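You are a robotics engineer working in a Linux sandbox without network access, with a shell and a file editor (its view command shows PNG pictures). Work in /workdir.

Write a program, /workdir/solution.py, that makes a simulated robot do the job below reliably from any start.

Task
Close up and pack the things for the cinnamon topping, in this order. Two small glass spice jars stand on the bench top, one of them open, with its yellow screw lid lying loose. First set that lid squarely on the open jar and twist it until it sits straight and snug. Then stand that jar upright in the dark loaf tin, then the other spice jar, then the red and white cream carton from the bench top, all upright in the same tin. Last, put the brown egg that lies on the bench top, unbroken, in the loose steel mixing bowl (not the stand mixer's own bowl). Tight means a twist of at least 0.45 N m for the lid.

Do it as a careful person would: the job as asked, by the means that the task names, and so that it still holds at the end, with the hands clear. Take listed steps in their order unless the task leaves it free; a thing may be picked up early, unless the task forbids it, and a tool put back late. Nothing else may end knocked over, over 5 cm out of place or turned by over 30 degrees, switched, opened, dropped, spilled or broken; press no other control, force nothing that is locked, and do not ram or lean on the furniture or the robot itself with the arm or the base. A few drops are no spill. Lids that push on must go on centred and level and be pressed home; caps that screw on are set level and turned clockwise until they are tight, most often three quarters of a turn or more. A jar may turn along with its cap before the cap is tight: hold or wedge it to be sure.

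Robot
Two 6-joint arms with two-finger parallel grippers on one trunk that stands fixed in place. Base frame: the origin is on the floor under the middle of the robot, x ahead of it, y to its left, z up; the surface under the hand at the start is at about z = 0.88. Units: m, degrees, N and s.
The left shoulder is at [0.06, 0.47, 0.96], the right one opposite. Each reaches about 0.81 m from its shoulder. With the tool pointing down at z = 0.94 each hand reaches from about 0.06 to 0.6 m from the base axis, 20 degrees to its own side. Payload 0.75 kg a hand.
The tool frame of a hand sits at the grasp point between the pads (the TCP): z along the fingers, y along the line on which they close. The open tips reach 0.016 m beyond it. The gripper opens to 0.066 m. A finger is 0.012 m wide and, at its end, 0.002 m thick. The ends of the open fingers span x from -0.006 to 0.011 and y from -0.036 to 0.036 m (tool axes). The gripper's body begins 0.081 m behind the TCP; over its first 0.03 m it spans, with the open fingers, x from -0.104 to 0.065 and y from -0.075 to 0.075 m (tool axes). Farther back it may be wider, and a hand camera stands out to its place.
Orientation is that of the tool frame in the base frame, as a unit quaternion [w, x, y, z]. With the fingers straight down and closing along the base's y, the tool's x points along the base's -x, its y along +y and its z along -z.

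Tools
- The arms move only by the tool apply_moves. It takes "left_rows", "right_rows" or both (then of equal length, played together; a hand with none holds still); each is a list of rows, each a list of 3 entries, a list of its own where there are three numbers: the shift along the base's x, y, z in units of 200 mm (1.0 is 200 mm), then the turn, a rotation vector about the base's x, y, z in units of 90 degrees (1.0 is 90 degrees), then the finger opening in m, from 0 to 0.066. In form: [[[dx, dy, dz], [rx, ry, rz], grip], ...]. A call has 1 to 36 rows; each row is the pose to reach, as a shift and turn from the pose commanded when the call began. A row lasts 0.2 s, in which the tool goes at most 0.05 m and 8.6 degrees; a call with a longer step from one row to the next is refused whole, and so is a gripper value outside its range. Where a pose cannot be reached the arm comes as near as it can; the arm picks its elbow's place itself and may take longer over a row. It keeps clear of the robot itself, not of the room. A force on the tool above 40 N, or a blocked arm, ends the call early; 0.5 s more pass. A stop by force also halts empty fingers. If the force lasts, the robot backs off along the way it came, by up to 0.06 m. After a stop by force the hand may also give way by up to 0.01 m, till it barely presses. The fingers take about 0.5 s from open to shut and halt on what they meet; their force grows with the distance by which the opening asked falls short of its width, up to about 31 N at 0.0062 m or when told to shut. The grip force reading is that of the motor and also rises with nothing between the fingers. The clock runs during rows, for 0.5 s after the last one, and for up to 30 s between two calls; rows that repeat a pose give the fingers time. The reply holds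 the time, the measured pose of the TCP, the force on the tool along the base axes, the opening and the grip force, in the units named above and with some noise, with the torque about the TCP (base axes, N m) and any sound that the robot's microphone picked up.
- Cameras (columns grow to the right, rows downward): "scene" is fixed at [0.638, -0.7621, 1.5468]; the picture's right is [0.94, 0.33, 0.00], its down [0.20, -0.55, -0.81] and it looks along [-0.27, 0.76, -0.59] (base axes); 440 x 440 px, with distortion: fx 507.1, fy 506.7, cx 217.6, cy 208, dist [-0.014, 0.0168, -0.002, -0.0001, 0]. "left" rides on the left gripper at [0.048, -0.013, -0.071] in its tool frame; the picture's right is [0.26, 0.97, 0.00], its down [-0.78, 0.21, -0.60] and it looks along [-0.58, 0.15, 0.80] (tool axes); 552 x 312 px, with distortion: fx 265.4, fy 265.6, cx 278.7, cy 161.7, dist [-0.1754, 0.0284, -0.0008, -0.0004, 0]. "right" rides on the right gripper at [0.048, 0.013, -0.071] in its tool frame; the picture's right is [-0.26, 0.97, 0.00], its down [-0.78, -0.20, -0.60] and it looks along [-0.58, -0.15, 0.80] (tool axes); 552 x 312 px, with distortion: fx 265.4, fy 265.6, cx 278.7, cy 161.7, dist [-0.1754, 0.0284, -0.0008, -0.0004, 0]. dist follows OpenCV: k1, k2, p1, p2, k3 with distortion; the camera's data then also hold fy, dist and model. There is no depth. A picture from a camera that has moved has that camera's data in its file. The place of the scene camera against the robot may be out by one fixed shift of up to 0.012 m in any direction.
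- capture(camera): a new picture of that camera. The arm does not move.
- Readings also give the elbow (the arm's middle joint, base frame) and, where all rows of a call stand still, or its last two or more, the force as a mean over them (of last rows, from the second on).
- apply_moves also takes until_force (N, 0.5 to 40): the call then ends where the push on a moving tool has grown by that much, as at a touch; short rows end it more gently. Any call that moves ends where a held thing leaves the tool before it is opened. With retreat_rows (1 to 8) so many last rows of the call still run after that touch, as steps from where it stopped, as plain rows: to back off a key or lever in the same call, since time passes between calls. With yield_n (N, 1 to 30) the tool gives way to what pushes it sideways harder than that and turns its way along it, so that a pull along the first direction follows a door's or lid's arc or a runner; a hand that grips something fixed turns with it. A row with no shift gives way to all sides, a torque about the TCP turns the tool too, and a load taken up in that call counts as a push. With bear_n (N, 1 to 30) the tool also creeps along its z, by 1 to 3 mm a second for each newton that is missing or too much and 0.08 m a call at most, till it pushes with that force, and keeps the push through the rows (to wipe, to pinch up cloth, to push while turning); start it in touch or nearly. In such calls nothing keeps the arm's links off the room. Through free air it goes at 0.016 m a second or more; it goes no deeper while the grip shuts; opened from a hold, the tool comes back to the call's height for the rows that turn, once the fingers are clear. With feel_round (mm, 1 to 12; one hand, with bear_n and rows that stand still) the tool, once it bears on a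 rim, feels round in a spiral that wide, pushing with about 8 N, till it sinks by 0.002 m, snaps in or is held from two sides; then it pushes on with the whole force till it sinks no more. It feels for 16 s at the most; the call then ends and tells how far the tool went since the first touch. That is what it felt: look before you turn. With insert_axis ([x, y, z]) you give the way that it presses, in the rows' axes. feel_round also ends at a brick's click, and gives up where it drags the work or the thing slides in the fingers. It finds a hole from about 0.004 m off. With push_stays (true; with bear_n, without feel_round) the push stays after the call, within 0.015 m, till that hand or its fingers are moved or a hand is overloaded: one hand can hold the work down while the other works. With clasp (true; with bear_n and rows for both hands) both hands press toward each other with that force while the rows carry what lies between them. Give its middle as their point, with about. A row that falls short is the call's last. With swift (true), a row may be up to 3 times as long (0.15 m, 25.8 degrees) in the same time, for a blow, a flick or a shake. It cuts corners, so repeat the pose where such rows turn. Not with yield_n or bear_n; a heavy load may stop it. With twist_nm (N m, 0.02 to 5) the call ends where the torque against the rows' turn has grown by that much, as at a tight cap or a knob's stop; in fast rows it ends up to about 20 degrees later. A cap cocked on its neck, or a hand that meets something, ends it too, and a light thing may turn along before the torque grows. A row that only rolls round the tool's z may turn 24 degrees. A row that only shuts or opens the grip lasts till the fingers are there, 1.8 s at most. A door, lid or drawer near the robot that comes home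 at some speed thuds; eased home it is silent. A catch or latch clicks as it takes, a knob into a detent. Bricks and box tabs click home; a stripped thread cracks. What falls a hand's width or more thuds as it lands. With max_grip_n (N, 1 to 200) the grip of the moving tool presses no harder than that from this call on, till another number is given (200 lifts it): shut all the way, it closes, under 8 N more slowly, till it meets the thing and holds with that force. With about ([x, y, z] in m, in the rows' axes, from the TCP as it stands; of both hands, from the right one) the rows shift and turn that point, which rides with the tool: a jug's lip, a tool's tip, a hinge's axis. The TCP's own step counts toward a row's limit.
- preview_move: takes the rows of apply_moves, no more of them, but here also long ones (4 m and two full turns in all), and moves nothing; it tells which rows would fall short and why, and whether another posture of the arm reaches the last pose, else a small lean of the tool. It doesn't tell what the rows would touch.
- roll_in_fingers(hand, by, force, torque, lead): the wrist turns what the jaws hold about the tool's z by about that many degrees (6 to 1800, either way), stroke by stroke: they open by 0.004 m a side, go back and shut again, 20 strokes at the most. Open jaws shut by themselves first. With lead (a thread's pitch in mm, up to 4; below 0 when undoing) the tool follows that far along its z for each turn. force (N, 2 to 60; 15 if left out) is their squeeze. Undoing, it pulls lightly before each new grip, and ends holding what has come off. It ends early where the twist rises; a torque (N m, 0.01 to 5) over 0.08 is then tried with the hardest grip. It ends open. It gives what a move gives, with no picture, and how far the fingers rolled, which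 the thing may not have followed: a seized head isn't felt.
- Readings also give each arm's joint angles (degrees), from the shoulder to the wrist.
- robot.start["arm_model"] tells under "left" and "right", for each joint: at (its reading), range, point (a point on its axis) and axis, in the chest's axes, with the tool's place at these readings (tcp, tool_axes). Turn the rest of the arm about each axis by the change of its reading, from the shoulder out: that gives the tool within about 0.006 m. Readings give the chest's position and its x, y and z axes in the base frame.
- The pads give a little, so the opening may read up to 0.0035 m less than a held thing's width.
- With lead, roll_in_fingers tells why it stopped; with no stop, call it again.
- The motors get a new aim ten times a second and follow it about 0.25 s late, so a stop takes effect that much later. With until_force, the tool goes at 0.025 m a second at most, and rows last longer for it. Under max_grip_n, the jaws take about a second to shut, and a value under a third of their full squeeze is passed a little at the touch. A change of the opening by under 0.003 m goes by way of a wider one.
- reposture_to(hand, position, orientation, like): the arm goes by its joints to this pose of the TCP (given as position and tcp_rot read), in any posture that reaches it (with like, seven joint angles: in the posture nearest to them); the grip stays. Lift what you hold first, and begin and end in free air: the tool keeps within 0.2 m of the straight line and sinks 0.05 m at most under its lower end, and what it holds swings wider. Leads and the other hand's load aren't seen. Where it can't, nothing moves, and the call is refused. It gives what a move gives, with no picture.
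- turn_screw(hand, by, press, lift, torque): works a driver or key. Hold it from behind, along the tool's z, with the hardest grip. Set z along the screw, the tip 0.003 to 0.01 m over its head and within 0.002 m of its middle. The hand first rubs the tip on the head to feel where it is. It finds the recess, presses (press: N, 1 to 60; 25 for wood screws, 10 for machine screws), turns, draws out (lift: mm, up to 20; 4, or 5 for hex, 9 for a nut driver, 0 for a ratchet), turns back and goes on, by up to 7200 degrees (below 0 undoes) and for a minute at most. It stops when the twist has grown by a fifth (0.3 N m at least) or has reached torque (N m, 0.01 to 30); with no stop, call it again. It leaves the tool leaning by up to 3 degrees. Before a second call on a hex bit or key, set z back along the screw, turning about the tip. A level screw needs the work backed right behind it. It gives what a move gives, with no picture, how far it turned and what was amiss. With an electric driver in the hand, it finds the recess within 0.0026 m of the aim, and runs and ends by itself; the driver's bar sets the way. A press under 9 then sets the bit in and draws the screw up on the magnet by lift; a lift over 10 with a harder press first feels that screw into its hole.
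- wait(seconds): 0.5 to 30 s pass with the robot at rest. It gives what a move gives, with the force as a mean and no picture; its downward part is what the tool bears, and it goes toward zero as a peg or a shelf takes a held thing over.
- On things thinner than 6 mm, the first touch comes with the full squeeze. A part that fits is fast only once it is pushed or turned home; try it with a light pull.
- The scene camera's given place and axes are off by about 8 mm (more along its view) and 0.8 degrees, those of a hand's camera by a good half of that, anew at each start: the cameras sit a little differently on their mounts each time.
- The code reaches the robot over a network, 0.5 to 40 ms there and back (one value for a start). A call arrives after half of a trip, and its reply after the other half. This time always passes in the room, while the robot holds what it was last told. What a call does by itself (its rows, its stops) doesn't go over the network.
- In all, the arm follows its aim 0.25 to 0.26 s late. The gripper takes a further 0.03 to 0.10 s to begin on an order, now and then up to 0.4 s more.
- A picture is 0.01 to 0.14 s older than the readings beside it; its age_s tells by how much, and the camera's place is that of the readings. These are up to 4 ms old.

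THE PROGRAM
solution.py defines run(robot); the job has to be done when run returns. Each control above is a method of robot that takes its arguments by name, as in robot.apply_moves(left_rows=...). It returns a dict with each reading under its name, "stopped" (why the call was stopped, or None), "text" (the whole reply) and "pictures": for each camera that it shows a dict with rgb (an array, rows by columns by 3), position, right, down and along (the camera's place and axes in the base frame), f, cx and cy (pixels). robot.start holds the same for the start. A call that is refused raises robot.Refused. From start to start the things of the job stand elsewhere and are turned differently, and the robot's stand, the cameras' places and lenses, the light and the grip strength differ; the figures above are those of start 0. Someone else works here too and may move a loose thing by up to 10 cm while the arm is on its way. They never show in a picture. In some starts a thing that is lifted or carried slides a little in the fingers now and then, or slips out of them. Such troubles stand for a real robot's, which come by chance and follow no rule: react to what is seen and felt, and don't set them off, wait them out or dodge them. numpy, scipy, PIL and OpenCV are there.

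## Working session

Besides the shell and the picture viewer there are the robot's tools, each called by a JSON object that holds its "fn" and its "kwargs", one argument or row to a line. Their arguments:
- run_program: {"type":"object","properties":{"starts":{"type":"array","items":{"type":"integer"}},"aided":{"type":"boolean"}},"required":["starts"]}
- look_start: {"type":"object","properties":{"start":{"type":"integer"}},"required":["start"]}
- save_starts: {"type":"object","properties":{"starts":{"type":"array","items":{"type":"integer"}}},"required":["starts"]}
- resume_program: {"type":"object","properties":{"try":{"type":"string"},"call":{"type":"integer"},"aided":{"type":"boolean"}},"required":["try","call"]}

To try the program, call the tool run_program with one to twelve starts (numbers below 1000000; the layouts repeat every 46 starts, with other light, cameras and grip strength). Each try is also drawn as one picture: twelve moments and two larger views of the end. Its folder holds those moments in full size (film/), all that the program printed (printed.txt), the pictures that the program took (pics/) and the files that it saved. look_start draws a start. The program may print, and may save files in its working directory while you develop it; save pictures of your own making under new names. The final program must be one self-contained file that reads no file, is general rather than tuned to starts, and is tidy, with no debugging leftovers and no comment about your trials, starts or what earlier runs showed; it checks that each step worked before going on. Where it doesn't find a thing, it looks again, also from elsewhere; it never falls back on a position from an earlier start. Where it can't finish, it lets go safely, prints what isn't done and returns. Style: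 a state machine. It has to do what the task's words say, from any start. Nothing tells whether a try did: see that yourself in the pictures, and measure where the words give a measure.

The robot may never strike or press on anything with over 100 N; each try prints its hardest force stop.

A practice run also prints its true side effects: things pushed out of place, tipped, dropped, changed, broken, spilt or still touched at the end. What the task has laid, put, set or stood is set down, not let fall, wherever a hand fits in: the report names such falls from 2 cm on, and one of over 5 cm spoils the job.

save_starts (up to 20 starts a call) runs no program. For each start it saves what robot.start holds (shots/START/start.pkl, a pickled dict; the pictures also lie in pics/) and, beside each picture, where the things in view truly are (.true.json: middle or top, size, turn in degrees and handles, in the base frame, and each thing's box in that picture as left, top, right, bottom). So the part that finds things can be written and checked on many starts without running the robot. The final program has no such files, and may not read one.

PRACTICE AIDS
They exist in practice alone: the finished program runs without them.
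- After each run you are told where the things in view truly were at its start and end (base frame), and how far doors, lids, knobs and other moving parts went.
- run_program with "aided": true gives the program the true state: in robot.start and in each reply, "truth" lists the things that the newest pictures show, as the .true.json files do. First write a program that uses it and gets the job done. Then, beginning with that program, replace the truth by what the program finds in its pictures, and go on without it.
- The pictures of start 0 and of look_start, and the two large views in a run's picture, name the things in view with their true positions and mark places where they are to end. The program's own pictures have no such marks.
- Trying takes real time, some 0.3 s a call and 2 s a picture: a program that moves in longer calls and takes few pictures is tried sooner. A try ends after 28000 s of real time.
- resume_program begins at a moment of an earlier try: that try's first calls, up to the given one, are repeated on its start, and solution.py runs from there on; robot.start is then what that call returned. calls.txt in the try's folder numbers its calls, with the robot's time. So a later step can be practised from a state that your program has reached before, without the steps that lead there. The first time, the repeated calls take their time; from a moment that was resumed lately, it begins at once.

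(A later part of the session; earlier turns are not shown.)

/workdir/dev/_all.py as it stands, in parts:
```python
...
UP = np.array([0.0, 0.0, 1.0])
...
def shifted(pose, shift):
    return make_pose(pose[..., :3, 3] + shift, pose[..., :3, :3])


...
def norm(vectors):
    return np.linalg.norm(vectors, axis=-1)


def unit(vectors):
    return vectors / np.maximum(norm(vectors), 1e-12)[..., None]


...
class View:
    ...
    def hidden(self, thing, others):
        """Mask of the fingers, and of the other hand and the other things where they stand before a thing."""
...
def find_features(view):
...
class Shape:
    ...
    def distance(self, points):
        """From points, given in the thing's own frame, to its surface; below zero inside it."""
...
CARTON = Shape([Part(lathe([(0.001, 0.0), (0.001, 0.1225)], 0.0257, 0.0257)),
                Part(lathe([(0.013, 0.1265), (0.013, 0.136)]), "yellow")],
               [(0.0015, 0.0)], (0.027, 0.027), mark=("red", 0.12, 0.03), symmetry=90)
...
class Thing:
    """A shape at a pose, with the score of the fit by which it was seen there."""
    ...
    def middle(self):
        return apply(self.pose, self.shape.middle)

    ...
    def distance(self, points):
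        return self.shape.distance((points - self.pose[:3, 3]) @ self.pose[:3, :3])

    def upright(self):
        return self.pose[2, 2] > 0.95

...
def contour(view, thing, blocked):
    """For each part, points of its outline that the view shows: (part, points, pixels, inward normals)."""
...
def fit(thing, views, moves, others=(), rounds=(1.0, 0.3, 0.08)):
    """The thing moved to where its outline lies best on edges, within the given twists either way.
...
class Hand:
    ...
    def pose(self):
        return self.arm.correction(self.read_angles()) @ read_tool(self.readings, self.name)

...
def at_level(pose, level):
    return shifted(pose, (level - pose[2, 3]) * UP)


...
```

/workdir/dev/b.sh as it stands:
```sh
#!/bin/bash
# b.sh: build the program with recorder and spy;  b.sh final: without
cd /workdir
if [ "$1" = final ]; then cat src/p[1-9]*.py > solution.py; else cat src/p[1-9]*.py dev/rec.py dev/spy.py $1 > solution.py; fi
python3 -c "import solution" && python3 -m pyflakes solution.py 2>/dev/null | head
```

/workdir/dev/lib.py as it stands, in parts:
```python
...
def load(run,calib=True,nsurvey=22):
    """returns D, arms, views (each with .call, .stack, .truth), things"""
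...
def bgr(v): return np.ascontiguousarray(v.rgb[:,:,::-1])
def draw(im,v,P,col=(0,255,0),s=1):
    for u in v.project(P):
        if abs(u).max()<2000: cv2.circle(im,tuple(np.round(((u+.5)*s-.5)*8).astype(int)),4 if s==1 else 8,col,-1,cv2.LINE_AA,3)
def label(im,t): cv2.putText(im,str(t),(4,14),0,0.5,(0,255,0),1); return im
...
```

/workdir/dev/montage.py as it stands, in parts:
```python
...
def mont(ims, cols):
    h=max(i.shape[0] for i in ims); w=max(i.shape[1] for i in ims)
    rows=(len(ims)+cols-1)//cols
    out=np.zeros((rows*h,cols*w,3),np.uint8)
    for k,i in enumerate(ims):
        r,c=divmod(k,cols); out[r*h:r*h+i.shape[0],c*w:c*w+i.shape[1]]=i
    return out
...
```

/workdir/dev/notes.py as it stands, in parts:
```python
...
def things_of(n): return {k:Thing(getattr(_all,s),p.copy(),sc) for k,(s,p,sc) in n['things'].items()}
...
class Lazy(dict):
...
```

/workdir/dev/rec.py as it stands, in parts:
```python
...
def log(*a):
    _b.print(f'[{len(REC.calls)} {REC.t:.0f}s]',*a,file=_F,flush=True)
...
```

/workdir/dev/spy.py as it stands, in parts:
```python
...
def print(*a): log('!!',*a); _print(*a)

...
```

View /workdir/m1.png

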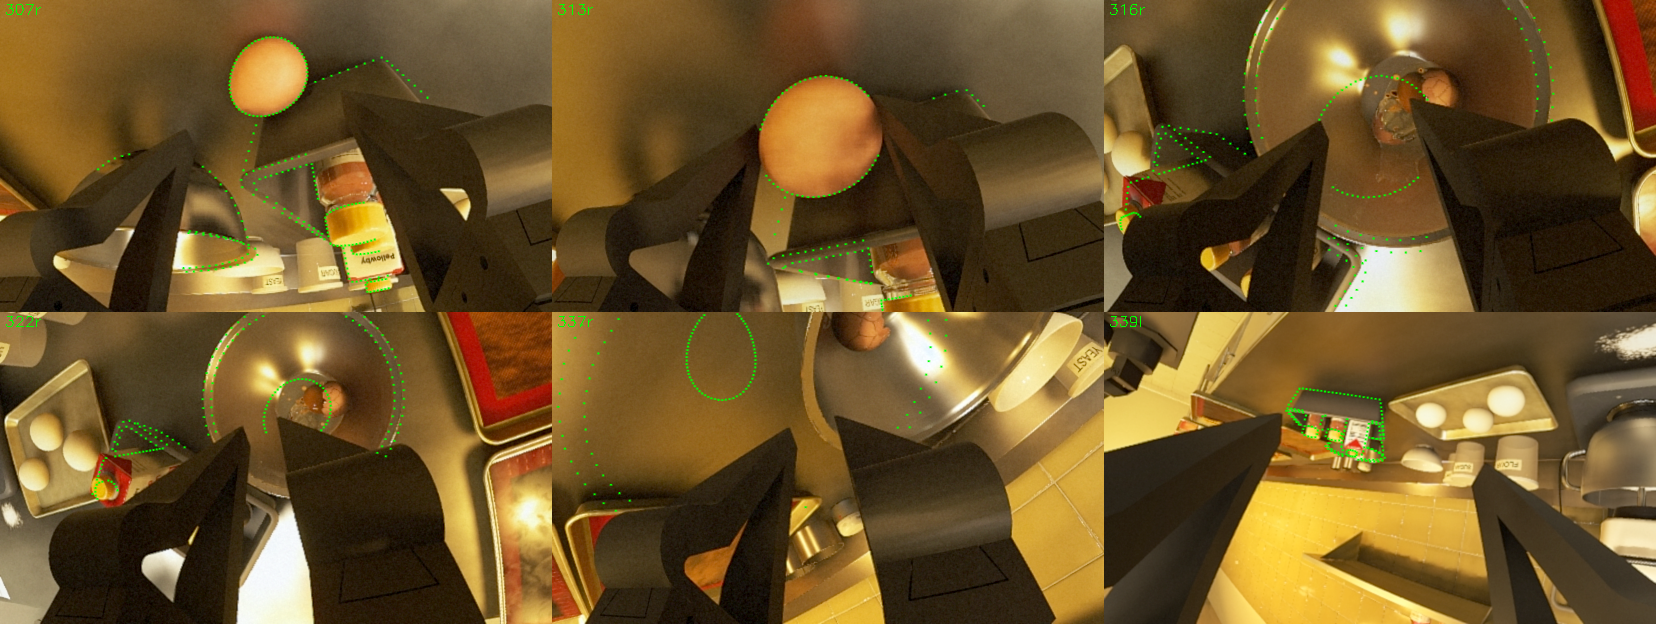

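```bash
cd /workdir && echo "egg widths at first load:"; for f in runs/0{2,3}*_start*/out.txt; do grep -m1 "load egg" $f | awk -v f=$f '{for(i=1;i<=NF;i++) if($i=="w") print $(i+1), f}'; done | sort -n | awk '{a[NR]=$1; b[NR]=$2} END{print NR; for(i=1;i<=NR;i+=10) printf "%s ",a[i]; print ""; for(i=NR-12;i<=NR;i++) print a[i],b[i]}'; echo; grep -l "egg has left\|held thing left" runs/0{2,3}*_start*/out.txt | while read f; do echo $f $(grep "!!" $f | grep -i "left the" | cut -c1-110 | head -3); done; echo; grep -h "sank" runs/0{2,3}*_start*/out.txt | awk '{s=$NF; if (s>5 || s<-5) print}' | cut -c1-170
```

```text
egg widths at first load:
80
0.0394 0.0403 0.0405 0.0407 0.0408 0.041 0.0411 0.0418 
0.0415 runs/023_start21/out.txt
0.0416 runs/033_start4630/out.txt
0.0416 runs/033_start4633/out.txt
0.0418 runs/022_start16/out.txt
0.0418 runs/023_start17/out.txt
0.0418 runs/032_start54/out.txt
0.042 runs/021_start5/out.txt
0.0421 runs/034_start23010/out.txt
0.0423 runs/031_start58/out.txt
0.0437 runs/021_start12/out.txt
0.0465 runs/032_start64/out.txt
0.0486 runs/034_start23018/out.txt
0.0492 runs/024_start18/out.txt

runs/021_start4/out.txt [170 323s] !! Setback in pick: the left arm was stopped: stopped in row 8 (left hand): the held thing left the
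runs/021_start5/out.txt
runs/021_start7/out.txt [211 391s] !! Setback in slide: the right arm was stopped: stopped in row 4 (right hand): the held thing left
runs/022_start15/out.txt [190 351s] !! Setback in pick: the left arm was stopped: stopped in row 9 (left hand): the held thing left the
runs/023_start15/out.txt [190 351s] !! Setback in carry: the left arm was stopped: stopped in row 10 (left hand): the held thing left t
runs/027_start27/out.txt [297 558s] !! Setback in pick: the left arm was stopped: stopped in row 8 (left hand): the held thing left the
runs/028_start1/out.txt
runs/028_start11/out.txt
runs/028_start14/out.txt
runs/028_start20/out.txt
runs/028_start28/out.txt
runs/028_start3/out.txt
runs/028_start5/out.txt
runs/028_start9/out.txt
runs/031_start62/out.txt [150 307s] !! Setback in pick: the right arm was stopped: stopped in row 8 (right hand): the held thing left t
runs/032_start46/out.txt [141 294s] !! Setback in pick: the right arm was stopped: stopped in row 8 (right hand): the held thing left t [172 361s] !! Setback in pick: the right arm was stopped: stopped in row 8 (right hand): the held thing left t
runs/033_start4620/out.txt [214 388s] !! Setback in slide: the right arm was stopped: stopped in row 3 (right hand): the held thing left
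runs/034_start23002/out.txt [149 302s] !! Setback in pick: the left arm was stopped: stopped in row 8 (left hand): the held thing left the
runs/034_start23007/out.txt
runs/034_start23018/out.txt [315 674s] !! Setback in carry_egg: the right arm was stopped: stopped in row 30 (right hand): the held thing [318 676s] !! Setback in carry_egg: the egg has left the fingers

[185 351s]    load carton [185] w 0.0545 slid(tool) [24.3  0.1 36.4] [ 0.  -1.8  0. ] [0.3068 0.3125 0.9269] tilt1 s0.46  sank 44
[58 142s]    load open jar [58] w 0.039 slid(tool) [ 4.5  0.2 31.5] [-0.   0.1 -0. ] [ 0.2931 -0.0268  0.8822] tilt1 s0.62  sank 32
[55 136s]    load open jar [55] w 0.0412 slid(tool) [ 2.4 -0.4 12.5] [ 0.   0.7 -0. ] [ 0.4053 -0.2162  0.879 ] tilt1 s0.68  sank 12
[79 217s]    load open jar [79] w 0.0424 slid(tool) [ 8.1 -0.4 26.4] [ 0.  -0.3  0. ] [ 0.2872 -0.3131  0.8867] tilt0 s0.59  sank 28
[57 145s]    load open jar [57] w 0.0411 slid(tool) [ 0.7 -0.6 15.3] [-0.   0.6  0. ] [ 0.3592 -0.2057  0.8797] tilt1 s0.67  sank 15
[192 367s]    load other jar [192] w 0.0418 slid(tool) [ 7.8  0.2 27.2] [ 0.  -0.3  0. ] [0.2878 0.3766 0.9398] tilt1 s0.61  sank 28
[238 434s]    load carton [238] w 0.0554 slid(tool) [0.4 0.8 6.9] [ 0.  -0.6  0. ] [0.3983 0.3425 0.9612] tilt1 s0.39  sank 7
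```

```bash
cd /workdir && grep -h -A1 "== pick carton" runs/03*_start*/out.txt | grep plan | awk '{print $4, $8, $10, $0}' | sed -E 's/\[[0-9]+ [0-9]+s\] +plan//' | cut -c1-100 | sort | awk '{print $1,$2,$3}' | uniq -c; cd dev; python3 - <<'E'
import pickle,numpy as np
out=pickle.load(open('like.pkl','rb'))
for name in ('open jar','other jar','carton','lid','egg'):
    L=[o for o in out if o[2]==name]; print(name,len(L),np.percentile([o[3] for o in L],[0,5,20,50]).round(2),[(o[0],o[1],round(float(o[3]),2)) for o in sorted(L,key=lambda o:o[3])[:4]])
E
ls -d ../runs/*/ | sed 's/.*runs\///; s/_.*//' | uniq -c | tr '\n' ' '; df -h /workdir | tail -1
```

```text
      4 left 15 0.078
     24 left 30 0.078
      1 left 30 0.092
      1 left 34 0.078
     16 left 45 0.078
      1 left 45 0.092
      1 left 60 0.092
      1 right 45 0.105
open jar 77 [0.04 0.49 0.63 0.74] [('022_start15', 172, 0.04), ('022_start16', 183, 0.13), ('022_start15', 60, 0.19), ('021_start7', 58, 0.41)]
other jar 36 [0.4  0.59 0.7  0.83] [('021_start7', 166, 0.4), ('022_start11', 240, 0.53), ('024_start18', 242, 0.61), ('027_start27', 321, 0.65)]
carton 36 [-0.03  0.21  0.89  0.94] [('027_start25', 420, -0.03), ('023_start15', 243, 0.03), ('022_start16', 231, 0.27), ('025_start26', 312, 0.82)]
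lid 86 [0.5  0.66 0.82 0.92] [('027_start27', 125, 0.5), ('025_start28', 118, 0.58), ('027_start27', 128, 0.6), ('025_start28', 144, 0.65)]
egg 103 [-0.01  0.21  0.42  0.71] [('021_start3', 211, -0.01), ('022_start15', 282, 0.15), ('022_start9', 237, 0.16), ('021_start12', 236, 0.19)]
      1 003       3 004       1 005       1 006       8 007       1 008       1 009       1 010       1 011       3 012       1 013       1 014       1 015       1 016       1 017       2 018       4 019       1 020       8 021       8 022       8 023       6 024       6 025       3 026       3 027       8 028       2 029       2 030      12 031      12 032      12 033      12 034 /dev/vda        252G  8.6G   73G  11% /
```

```bash
cd /workdir/dev && cat > t60.py <<'E'
"""collect in-hand checks with truth: (run, call, name, true pose, camera tilt)"""
from notes import *
import _all
out=[]
for d in sorted(glob.glob('/workdir/runs/03[124]_start*')+glob.glob('/workdir/runs/02[4-8]_start*')):
    run=d.split('/')[-1]
    if not os.path.exists(d+'/log.pkl'): continue
    V=Lazy(run); D=V.D
    if not D['start'].get('truth'): continue
    for n in D['notes']:
        if n['kind']!='load' or n['name'] in('egg','lid'): continue
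        c=n['views'][0]; v=V[c]; th=Thing(getattr(_all,n['shape']),n['pose'])
        tn={'carton':'single cream carton'}.get(n['name'],'spice jar')
        ts=[t for t in v.truth or [] if t['name']==tn and norm(np.array(t['centre'][:2])-th.middle()[:2])<.03]
        if not ts or not th.upright(): continue
        t=ts[0]; base=t['centre'][2]-t['size'][2]/2+(n['bench']-.88)
        k=c+1 if D['calls'][c][0]=='capture' else None
        pics={}
        for cc in (c,k):
            if cc: pics[cc]=(D['calls'][cc-1][2]['pictures'],V.R[cc-1])
        out.append(dict(run=run,call=c,name=n['name'],shape=n['shape'],pose=n['pose'],base=base,things=n['things'],score=n['score'],
             tilt=np.degrees(np.arccos(-v.pose[2,2])),h=v.tool[2,3]-base,size=t['size'],other=k))
    print(run,len(out),flush=True)
pickle.dump(out,open('loads.pkl','wb'))
E
time python3 t60.py | tail -1; python3 - <<'E'
import pickle,numpy as np
L=pickle.load(open('loads.pkl','rb'))
for name in ('open jar','other jar','carton'):
    S=[l for l in L if l['name']==name]; e=np.array([l['pose'][2,3]-l['base'] for l in S])*1000
    print(name,len(S),np.percentile(e,[0,5,50,95,100]).round(1),S[0]['size'])
    print('  tilts',np.histogram([l['tilt'] for l in S],[0,15,30,45,60,75,90,120])[0])
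E
```

```text
034_start23025 431
open jar 212 [-5.2 -3.5  0.   2.3  5.5] [0.043, 0.043, 0.1]
  tilts [29  0 21 74 68 16  4]
other jar 105 [-3.2 -1.8  0.1  1.6  2.8] [0.043, 0.043, 0.1]
  tilts [15  3  0 12 71  4  0]
carton 114 [-6.  -2.7 -0.7 29.7 55.7] [0.057, 0.057, 0.133]
  tilts [ 8  5  0  9 53 37  2]
real	0m10.590s
user	0m6.759s
sys	0m1.356s
```

```bash
cd /workdir/dev && python3 - <<'E'
import pickle,numpy as np
L=pickle.load(open('loads.pkl','rb'))
for l in L:
    e=(l['pose'][2,3]-l['base'])*1000
    if abs(e)>4.5: print(l['run'],l['call'],l['name'],round(e,1),round(l['tilt']),round(l['h'],3),round(l['score'],2))
E
cat > t61.py <<'E'
from notes import *
import _all
L=[l for l in pickle.load(open('loads.pkl','rb')) if l['name']=='carton']
L=sorted(L,key=lambda l:l['tilt'])[::10]; ims=[]
for l in L:
    V=Lazy(l['run']); th=Thing(getattr(_all,l['shape']),at_level(l['pose'],l['base']))
    for c in (l['call'],l['other']):
        if not c: continue
        v=V[c]; im=bgr(v).copy()
        for part,P,p,nn in contour(v,th,v.hidden(th,[])): draw(im,v,P)
        ims.append(label(cv2.resize(im,None,fx=.55,fy=.55),f"{l['run'][4:]} {c} t{l['tilt']:.0f} h{l['h']:.3f}"))
cv2.imwrite('/workdir/m1.png',mont(ims,6))
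E
python3 t61.py
```

```text
025_start27 70 open jar -5.2 65 0.054 0.63
027_start25 417 carton 55.7 66 0.133 0.61
027_start26 70 open jar -4.5 51 0.053 0.69
031_start33 206 carton 5.7 70 0.082 0.5
031_start56 59 open jar -5.0 45 0.054 0.55
031_start58 56 open jar 5.5 36 0.056 0.59
031_start58 59 open jar 5.2 38 0.056 0.62
034_start23002 238 carton -6.0 51 0.078 0.39
034_start23018 185 carton 31.7 80 0.111 0.48
034_start23018 188 carton 32.1 82 0.111 0.47
034_start23018 204 carton 32.8 82 0.111 0.48
034_start23018 207 carton 31.7 85 0.111 0.44
034_start23018 233 carton 29.6 85 0.111 0.46
034_start23018 240 carton 29.8 85 0.111 0.47
034_start23018 243 carton 29.3 83 0.11 0.45
034_start23025 55 open jar 4.5 51 0.054 0.68
034_start23025 58 open jar 5.5 51 0.055 0.71
034_start23025 216 carton 7.2 66 0.086 0.43
034_start23025 219 carton 12.1 65 0.09 0.43
```

View /workdir/m1.png

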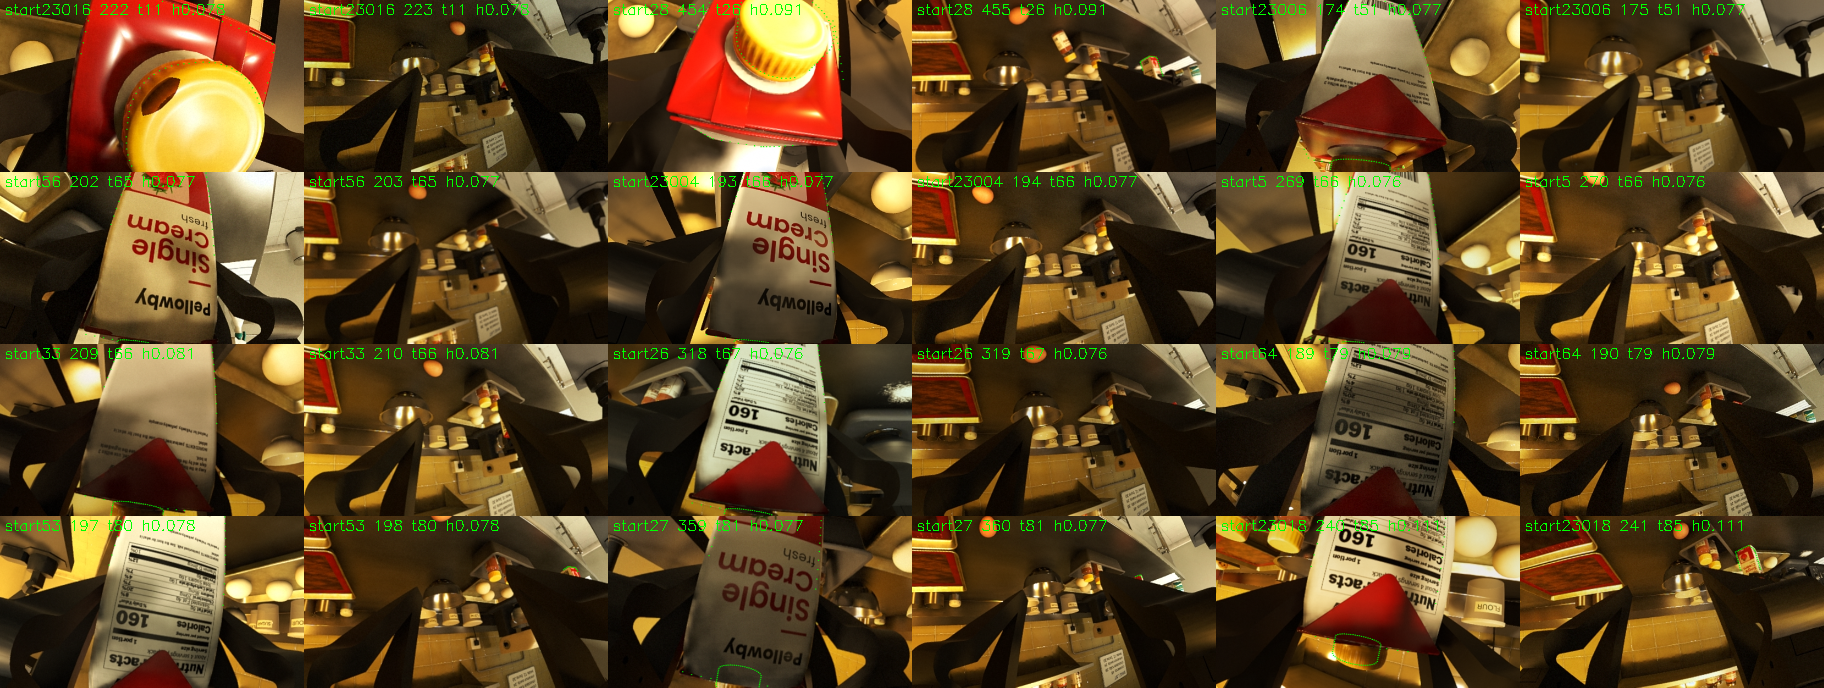

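```bash
cd /workdir && cat src/p2_calib.py; sed -n 1,60p src/p1_base.py
```

```text
# ---------------------------------------------------------------------------------------------
# Self-calibration: rays to the same spot in two pictures have to meet
# ---------------------------------------------------------------------------------------------

def find_features(view):
    grey = (255 * (cv2.cvtColor(view.rgb, cv2.COLOR_RGB2GRAY) / 255.0) ** 0.6).astype(np.uint8)
    sift = cv2.SIFT_create(900, contrastThreshold=0.02, enable_precise_upscale=True)
    spots, marks = sift.detectAndCompute(grey, (~view.finger_mask(16)).astype(np.uint8))
    if len(spots) < 2:
        return np.zeros((0, 3)), np.zeros((0, 128), np.float32)
    return view.local_rays([spot.pt for spot in spots]), np.sqrt(marks / marks.sum(1, keepdims=True))


def ray_gaps(origin_a, rays_a, origin_b, rays_b):
    """By what angle each pair of rays fails to meet."""
    base = unit(origin_b - origin_a)
    normal_a, normal_b = np.cross(base, rays_a), np.cross(base, rays_b)
    return (normal_a * rays_b).sum(-1) / np.sqrt((normal_a ** 2).sum(-1) + (normal_b ** 2).sum(-1) + 1e-4)


def match_features(views, features, gate):
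    """Pairs of like spots whose rays meet within the gate: both views' numbers and both rays."""
    found = [(np.zeros(0, int), np.zeros(0, int), np.zeros((0, 3)), np.zeros((0, 3)))]
    for i, j in itertools.combinations(range(len(views)), 2):
        (local_a, marks_a), (local_b, marks_b) = features[i], features[j]
        base = views[j].position - views[i].position
        if min(len(local_a), len(local_b)) < 2 or norm(base) < 0.02:
            continue
        rays_a, rays_b = local_a @ views[i].pose[:3, :3].T, local_b @ views[j].pose[:3, :3].T
        normals = np.cross(unit(base), rays_a)
        possible = (np.abs(normals @ rays_b.T) < gate * norm(normals)[:, None]) & (rays_a @ rays_b.T > 0.6)
        distance = np.where(possible, 2 - 2 * marks_a @ marks_b.T, 4.0)
        best = distance.argmin(1)
        first, second = np.partition(distance, 1, axis=1)[:, :2].T
        good = (first < 0.55 * second) & (first < 0.16) & (distance.argmin(0)[best] == np.arange(len(best)))
        if good.sum() >= 5:
            found.append((np.full(good.sum(), i), np.full(good.sum(), j), local_a[good], local_b[best[good]]))
    return [np.concatenate(part) for part in zip(*found)]


def calibrate(arms, views):
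    """Fit the arms' errors to the views. Returns how many pairs of spots agree with the fit."""
    features = [find_features(view) for view in views]
    spread = np.concatenate([arm.ERROR_SPREAD for arm in arms])
    pixel = 1 / views[0].lens[0, 0]

    def gaps(errors):
        for arm, part in zip(arms, np.split(errors, len(arms))):
            arm.errors = part
        for view in views:
            view.update()
        poses = np.array([view.pose for view in views])
        rays_a = np.einsum("nij,nj->ni", poses[index_a, :3, :3], local_a)
        rays_b = np.einsum("nij,nj->ni", poses[index_b, :3, :3], local_b)
        return ray_gaps(poses[index_a, :3, 3], rays_a, poses[index_b, :3, 3], rays_b) / pixel

    errors = np.concatenate([arm.errors for arm in arms])
    for gate, scales in ((0.16, (16, 8, 5, 3, 2, 1.2, 0.8, 0.6)), (0.02, (0.8, 0.6, 0.5, 0.4, 0.4, 0.4))):
        index_a, index_b, local_a, local_b = match_features(views, features, gate)
        for scale in scales:
            misses = gaps(errors)
            slopes = np.stack([gaps(errors + 1e-3 * step) - misses for step in np.diag(spread)], 1) / 1e-3
            weights = 1 / (1 + (misses / scale) ** 2) / (2 * scale) ** 2
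            normal = slopes.T @ (slopes * weights[:, None]) + np.eye(len(errors))
            errors = errors - spread * np.linalg.solve(normal, slopes.T @ (misses * weights) + errors / spread)
        misses = gaps(errors)
    for view in views:
        view.fingers = view.finger_mask(4)
    return int((np.abs(misses) < 0.7).sum())
"""Cap the open spice jar, pack both jars and the cream carton in the loaf tin, put the egg in the bowl.

The program first calibrates both arms from their own cameras, then finds the things by fitting their
known shapes to the pictures, and works through the job as a state machine in which every state
checks its result. All poses are true poses in the base frame unless they are called "read".
"""
import collections
import contextlib
import copy
import itertools

import cv2
import numpy as np
from scipy.spatial.transform import Rotation

HANDS = ("left", "right")
UP = np.array([0.0, 0.0, 1.0])
NOMINAL_BENCH = 0.88
OPEN = 0.066


# ---------------------------------------------------------------------------------------------
# Geometry: a pose is a 4 x 4 matrix, and many helpers also take stacks of them
# ---------------------------------------------------------------------------------------------

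def turn(vector):
    return cv2.Rodrigues(np.asarray(vector, float))[0]


def turn_vector(matrix):
    return Rotation.from_matrix(matrix).as_rotvec()


def make_pose(position, axes=np.eye(3)):
    pose = np.zeros(np.broadcast_shapes(np.shape(position)[:-1], np.shape(axes)[:-2]) + (4, 4))
    pose[..., :3, :3], pose[..., :3, 3], pose[..., 3, 3] = axes, position, 1.0
    return pose


def nearest_rotation(matrix):
    u, _, vt = np.linalg.svd(matrix)
    return u @ vt


def tool_axes(heading, lean, roll=0.0):
    """Fingers leaning from straight down toward a heading, the hand camera on the trailing side."""
    return Rotation.from_euler("ZYZ", [heading, 180.0 - lean, roll], degrees=True).as_matrix()


def apply(pose, points):
    return np.asarray(points) @ pose[:3, :3].T + pose[:3, 3]


def shifted(pose, shift):
    return make_pose(pose[..., :3, 3] + shift, pose[..., :3, :3])


def backed(tool, distance):
    return shifted(tool, -distance * tool[..., :3, 2])
```

```bash
cd /workdir/dev && cat > t62.py <<'E'
"""slide by print: pairs of in-hand pictures"""
from notes import *
import _all
def slide_by_print(thing, before, view):
    (rays, marks), (new_rays, new_marks) = find_features(before), find_features(view)
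    rays, points = rays @ view.pose[:3, :3].T, np.tile(view.position, (len(rays), 1))
    for _ in range(20):
        points += thing.distance(points)[:, None] * rays
    old, new = np.nonzero((marks @ new_marks.T > 0.92) & (thing.distance(points) < 0.001)[:, None])
    slides = np.arange(-0.04, 0.07, 0.001)
    expected = unit((points[old] - slides[:, None, None] * UP - view.position) @ view.pose[:3, :3])
    votes = np.exp(-(norm(expected - new_rays[new]) / 0.04) ** 2).sum(1)
    far=np.abs(slides-slides[votes.argmax()])>.012
    return slides[votes.argmax()],votes.max(),votes[far].max()
if __name__=='__main__':
    L=pickle.load(open('loads.pkl','rb')); R=[]; V=None
    for a,b in zip(L,L[1:]):
        if a['run']!=b['run'] or a['name']!=b['name'] or b['call']-a['call']>4: continue
        if V is None or V.run!=a['run']: V=Lazy(a['run']); V.run=a['run']
        va,vb=V[a['call']],V[b['call']]
        if va.arm is not vb.arm: continue
        pose=vb.tool@np.linalg.inv(va.tool)@at_level(a['pose'],a['base'])
        s,n,n2=slide_by_print(Thing(getattr(_all,a['shape']),pose),va,vb)
        R.append((a['run'],b['call'],a['name'],round(s*1000),round((pose[2,3]-b['base'])*1000,1),round(n,1),round(n2,1),round(a['tilt'])))
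    for name in ('open jar','other jar','carton'):
        S=[r for r in R if r[2]==name]; print(name,len(S),'votes',np.percentile([r[5] for r in S],[0,5,20,50,90]))
        for r in S:
            if abs(r[3]-r[4])>4 or abs(r[4])>5 or (name=='carton' and r[5]<12): print('   ',*r)
E
time python3 t62.py
```

```text
open jar 100 votes [  0.     2.2   11.8   56.3  152.21]
    025_start22 233 open jar 35 0.3 7.1 7.0 12
    025_start26 223 open jar -6 -0.6 3.2 0.9 13
    025_start28 206 open jar 12 -0.8 6.5 6.0 14
    031_start46 58 open jar 70 33.8 0.0 0.0 50
    031_start58 147 open jar 11 -0.3 0.1 0.0 14
    032_start59 197 open jar -28 -0.2 9.5 5.6 13
    032_start63 150 open jar 70 1.7 2.2 1.9 13
other jar 44 votes [  0.     0.8   12.8   49.75 117.15]
    024_start18 242 other jar 22 -0.1 0.8 0.3 13
    025_start28 243 other jar 27 -0.3 2.6 2.2 13
    031_start53 178 other jar 70 -1.1 0.0 0.0 13
    034_start23007 186 other jar -35 -0.7 0.0 0.0 12
carton 52 votes [  7.8   65.39 109.68 174.5  369.46]
    034_start23012 209 carton 0 0.3 7.8 1.0 13
real	0m28.202s
user	0m46.218s
sys	0m1.750s
```

```bash
cd /workdir/dev && cat > t63.py <<'E'
from t62 import *
L=pickle.load(open('loads.pkl','rb'))
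for run,call in (('034_start23018',185),('034_start23025',219),('027_start25',417),('031_start33',206)):
    b=[l for l in L if l['run']==run and l['call']==call][0]; vb=Lazy(run)[call]; out=[]
    seen=set()
    for a in L:
        if a['name']!='carton' or a['run']==run or abs(a['tilt']-b['tilt'])>3 or a['run'] in seen: continue
        seen.add(a['run']); va=Lazy(a['run'])[a['call']]
        if va.arm.name!=vb.arm.name: continue
        pose=vb.tool@np.linalg.inv(va.tool)@at_level(a['pose'],a['base'])
        s,n,n2=slide_by_print(Thing(CARTON,pose),va,vb); out.append((round(s*1000),round((b['h']-a['h'])*1000),round(n),round(n2)))
    print(run,call,out)
E
python3 t63.py
```

```text
034_start23018 185 [(26, 33, 119, 14), (32, 32, 2, 1), (-4, 31, 2, 1), (39, 33, 1, 1), (19, 32, 0, 0), (26, 33, 23, 2), (-2, 33, 1, 0), (-17, 33, 1, 0), (6, 33, 1, 0), (23, 33, 23, 9), (27, 34, 4, 3)]
034_start23025 219 [(7, 11, 13, 2), (-32, 12, 1, 0), (-14, -43, 2, 2), (-37, 14, 1, 1), (10, 14, 71, 3), (-27, 14, 7, 2), (5, -31, 5, 2), (12, 12, 77, 3), (17, 13, 37, 2), (42, 15, 5, 5), (6, 14, 23, 2), (14, 12, 6, 1), (-20, 11, 2, 2), (8, 12, 38, 3), (-10, -1, 7, 2), (3, 14, 6, 3), (9, 13, 40, 3), (-37, 11, 4, 1), (8, 15, 56, 2), (-21, 10, 1, 0), (11, 14, 9, 3), (12, 10, 45, 2), (9, 13, 64, 2), (8, 13, 64, 2)]
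027_start25 417 [(54, 54, 1, 1), (44, 55, 1, 1), (47, 57, 5, 2), (57, 57, 5, 0), (-10, 57, 4, 1), (66, 11, 14, 1), (56, 55, 4, 1), (59, 56, 1, 1), (-20, 57, 2, 0), (58, 56, 2, 0), (52, 55, 6, 2), (46, 54, 16, 3), (54, 55, 4, 0), (39, 42, 14, 0), (44, 57, 1, 1), (57, 55, 3, 0), (7, 54, 2, 0), (53, 58, 2, 0), (44, 52, 5, 0), (56, 56, 3, 1), (59, 53, 7, 0), (55, 55, 6, 1), (55, 55, 3, 0), (0, 47, 3, 3)]
031_start33 206 [(-40, 3, 2, 1), (-40, 6, 3, 2), (7, 4, 1, 0), (-5, 5, 1, 0)]
```

```bash
cd /workdir && diff -rq src dev/v34_src; cat dev/ed.py; cat dev/resume.py; cat dev/inj3.py | head -40
```

```text
def sub(p,*pairs):
    p='/workdir/'+p; s=open(p).read()
    for a,b in zip(pairs[::2],pairs[1::2]):
        assert s.count(a)==1,(p,a,s.count(a)); s=s.replace(a,b)
    open(p,'w').write(s)
def cut(p,a,b,new):
    """replace from the start of a up to the start of b"""
    p='/workdir/'+p; s=open(p).read(); assert s.count(a)==1,(a,s.count(a)); i=s.index(a); j=s.index(b,i+1) if b else len(s)
    open(p,'w').write(s[:i]+new+s[j:])
"""resume.py RUN [CALL]: builds solution.py so that it goes on from that choose state"""
import sys,glob,pickle,base64,zlib,os
d=glob.glob(f'/workdir/runs/{sys.argv[1]}*')[0]; D=pickle.load(open(d+'/log.pkl','rb'))
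if len(sys.argv)<3: print(d,sorted(D['saves'])); sys.exit()
k=int(sys.argv[2]); start={a:b for a,b in D['start'].items() if a!='truth'}
start['pictures']={h:{a:b for a,b in p.items() if a!='rgb'} for h,p in start['pictures'].items()}
open('/workdir/dev/_res.py','w').write(f"_CALL={k}\n_RESUME={base64.b64encode(zlib.compress(pickle.dumps((D['saves'][k],start))))!r}\n")
os.system(f"/workdir/dev/b.sh 'dev/_res.py {' '.join(sys.argv[3:])}'"); print(os.path.basename(d),k)

# dev: a tall thing is let go on its way to the tin
_DROPPED=set()
_play=Hand.play
_JOB=[None]
def _mark(self): _JOB[0]=self
_wrap(Job,'carry',before=_mark)
def _play3(self,aims,**options):
    job=_JOB[0]; names=[f.name for f in _tb.extract_stack()[-8:]]
    if job and self.load and self.aloft and job.errand.destination=='tin' and self.load not in _DROPPED and 'carry' in names and 'move' in names and 'put_down' not in names and len(aims)>8:
        _DROPPED.add(self.load); rng=np.random.default_rng(int(abs(job.things['egg'].pose[1,3])*1e5)+len(_DROPPED))
        k=int(len(aims)*rng.uniform(.15,.6)); r=self.robot._r; f=r.apply_moves
        class P:
            def __getattr__(s,n): return getattr(r,n)
            def apply_moves(s,**kw):
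                rows=kw[self.name+'_rows'][:k+4]
                for row in rows[k:]: row[2]=OPEN
                return f(**{self.name+'_rows':rows})
        self.robot._r=P(); _play(self,aims[:k+4]); self.robot._r=r
        log('   INJECT drop',self.load,k,len(aims)); _play(self,[self.aim]*2)
        return 'the held thing left the tool'
    return _play(self,aims,**options)
Hand.play=_play3
```

```bash
cd /workdir/dev && cat > t64.py <<'E'
"""outline sweep: score and count of each slide hypothesis round the true pose"""
from notes import *
import _all
cv2.setNumThreads(1)
L=pickle.load(open('loads.pkl','rb')); part=int(sys.argv[1]); R=[]; V=None
L=[l for l in L if l['run']>='031'][part::2]
for l in L:
    if V is None or V.run!=l['run']: V=Lazy(l['run']); V.run=l['run']
    v=V[l['call']]; T=things_of(l); T.pop(l['name']); oth=list(T.values()); x,y,z=v.tool[:3,:3].T
    moves = np.r_[np.c_[[0.004 * x, 0.003 * y, 0.005 * z], np.zeros((3, 3))], [np.r_[0.0, 0.0, 0.0, 0.1 * y]]]
    true=at_level(l['pose'],l['base']); sh=getattr(_all,l['shape']); rows=[]
    for s in np.arange(-0.036,max(l['base']+sh.height-v.tool[2,3],0)+.016,.009):
        f=fit(Thing(sh,shifted(true,-s*UP)),[v],moves,oth,(1,.5,.2,.08)); N=sum(len(c[1]) for c in contour(v,f,v.hidden(f,oth)))
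        rows.append((s,f.middle()[2]-Thing(sh,true).middle()[2],f.score,N))
    R.append((l['run'],l['call'],l['name'],l['tilt'],np.array(rows)))
pickle.dump(R,open(f'sweep{part}.pkl','wb'))
E
export OMP_NUM_THREADS=1 OPENBLAS_NUM_THREADS=1; time (python3 t64.py 0 & python3 t64.py 1; wait)
cat > t65.py <<'E'
import pickle,numpy as np
R=pickle.load(open('sweep0.pkl','rb'))+pickle.load(open('sweep1.pkl','rb'))
M={'share':lambda r:r[:,2]+.08*(np.arange(len(r))==0)}
for c in (.2,.3,.35):
  for b in (3,6): M[f'ev{c}+{b}']=lambda r,c=c,b=b:r[:,2]*(r[:,3]+12)-c*r[:,3]+b*(np.arange(len(r))==0)
for k in (40,80): M[f'reg{k}']=lambda r,k=k:r[:,2]*(r[:,3]+12)/(r[:,3]+k)+.06*(np.arange(len(r))==0)
for cls,sel in (('jar top',lambda r:r[2]!='carton' and r[3]<30),('jar side',lambda r:r[2]!='carton' and r[3]>=30),('carton top',lambda r:r[2]=='carton' and r[3]<30),('carton side',lambda r:r[2]=='carton' and r[3]>=30)):
    S=[r for r in R if sel(r)]; print(cls,len(S))
    for m,f in M.items():
        print(f'   {m:10}',[sum(abs(r[4][k:][f(r[4][k:]).argmax(),1])>.008 for r in S) for k in (4,3,2,1,0)])
E
python3 t65.py | sed 's/np.int64//g'
```

```text
jar top 24
   share      [(0), (0), (0), (0), (0)]
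   ev0.2+3    [(0), (0), (0), (0), (0)]
   ev0.2+6    [(0), (0), (0), (0), (0)]
   ev0.3+3    [(0), (0), (0), (0), (0)]
   ev0.3+6    [(0), (0), (0), (0), (0)]
   ev0.35+3   [(0), (0), (0), (0), (0)]
   ev0.35+6   [(0), (0), (0), (0), (0)]
   reg40      [(0), (0), (0), (0), (0)]
   reg80      [(0), (0), (0), (0), (0)]
jar side 178
   share      [(0), (4), (21), (18), (29)]
   ev0.2+3    [(2), (6), (11), (11), (9)]
   ev0.2+6    [(1), (5), (13), (14), (10)]
   ev0.3+3    [(3), (4), (11), (13), (14)]
   ev0.3+6    [(1), (3), (13), (15), (18)]
   ev0.35+3   [(3), (7), (13), (14), (19)]
   ev0.35+6   [(0), (5), (18), (17), (19)]
   reg40      [(0), (2), (16), (14), (13)]
   reg80      [(0), (2), (15), (13), (6)]
carton top 6
   share      [(0), (0), (0), (0), (0)]
   ev0.2+3    [(0), (0), (0), (0), (0)]
   ev0.2+6    [(0), (0), (0), (0), (0)]
   ev0.3+3    [(0), (0), (0), (0), (0)]
   ev0.3+6    [(0), (0), (0), (0), (0)]
   ev0.35+3   [(0), (0), (0), (0), (0)]
   ev0.35+6   [(0), (0), (0), (0), (0)]
   reg40      [(0), (0), (0), (0), (0)]
   reg80      [(0), (0), (0), (0), (0)]
carton side 75
   share      [(0), (39), (55), (65), (68)]
   ev0.2+3    [(2), (23), (26), (27), (27)]
   ev0.2+6    [(0), (30), (38), (42), (47)]
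   ev0.3+3    [(0), (31), (37), (43), (49)]
   ev0.3+6    [(0), (38), (44), (58), (62)]
   ev0.35+3   [(0), (33), (44), (55), (58)]
   ev0.35+6   [(0), (39), (48), (61), (65)]
   reg40      [(0), (39), (44), (50), (53)]
   reg80      [(0), (38), (39), (42), (47)]
real	0m19.210s
user	0m36.066s
sys	0m0.757s
```

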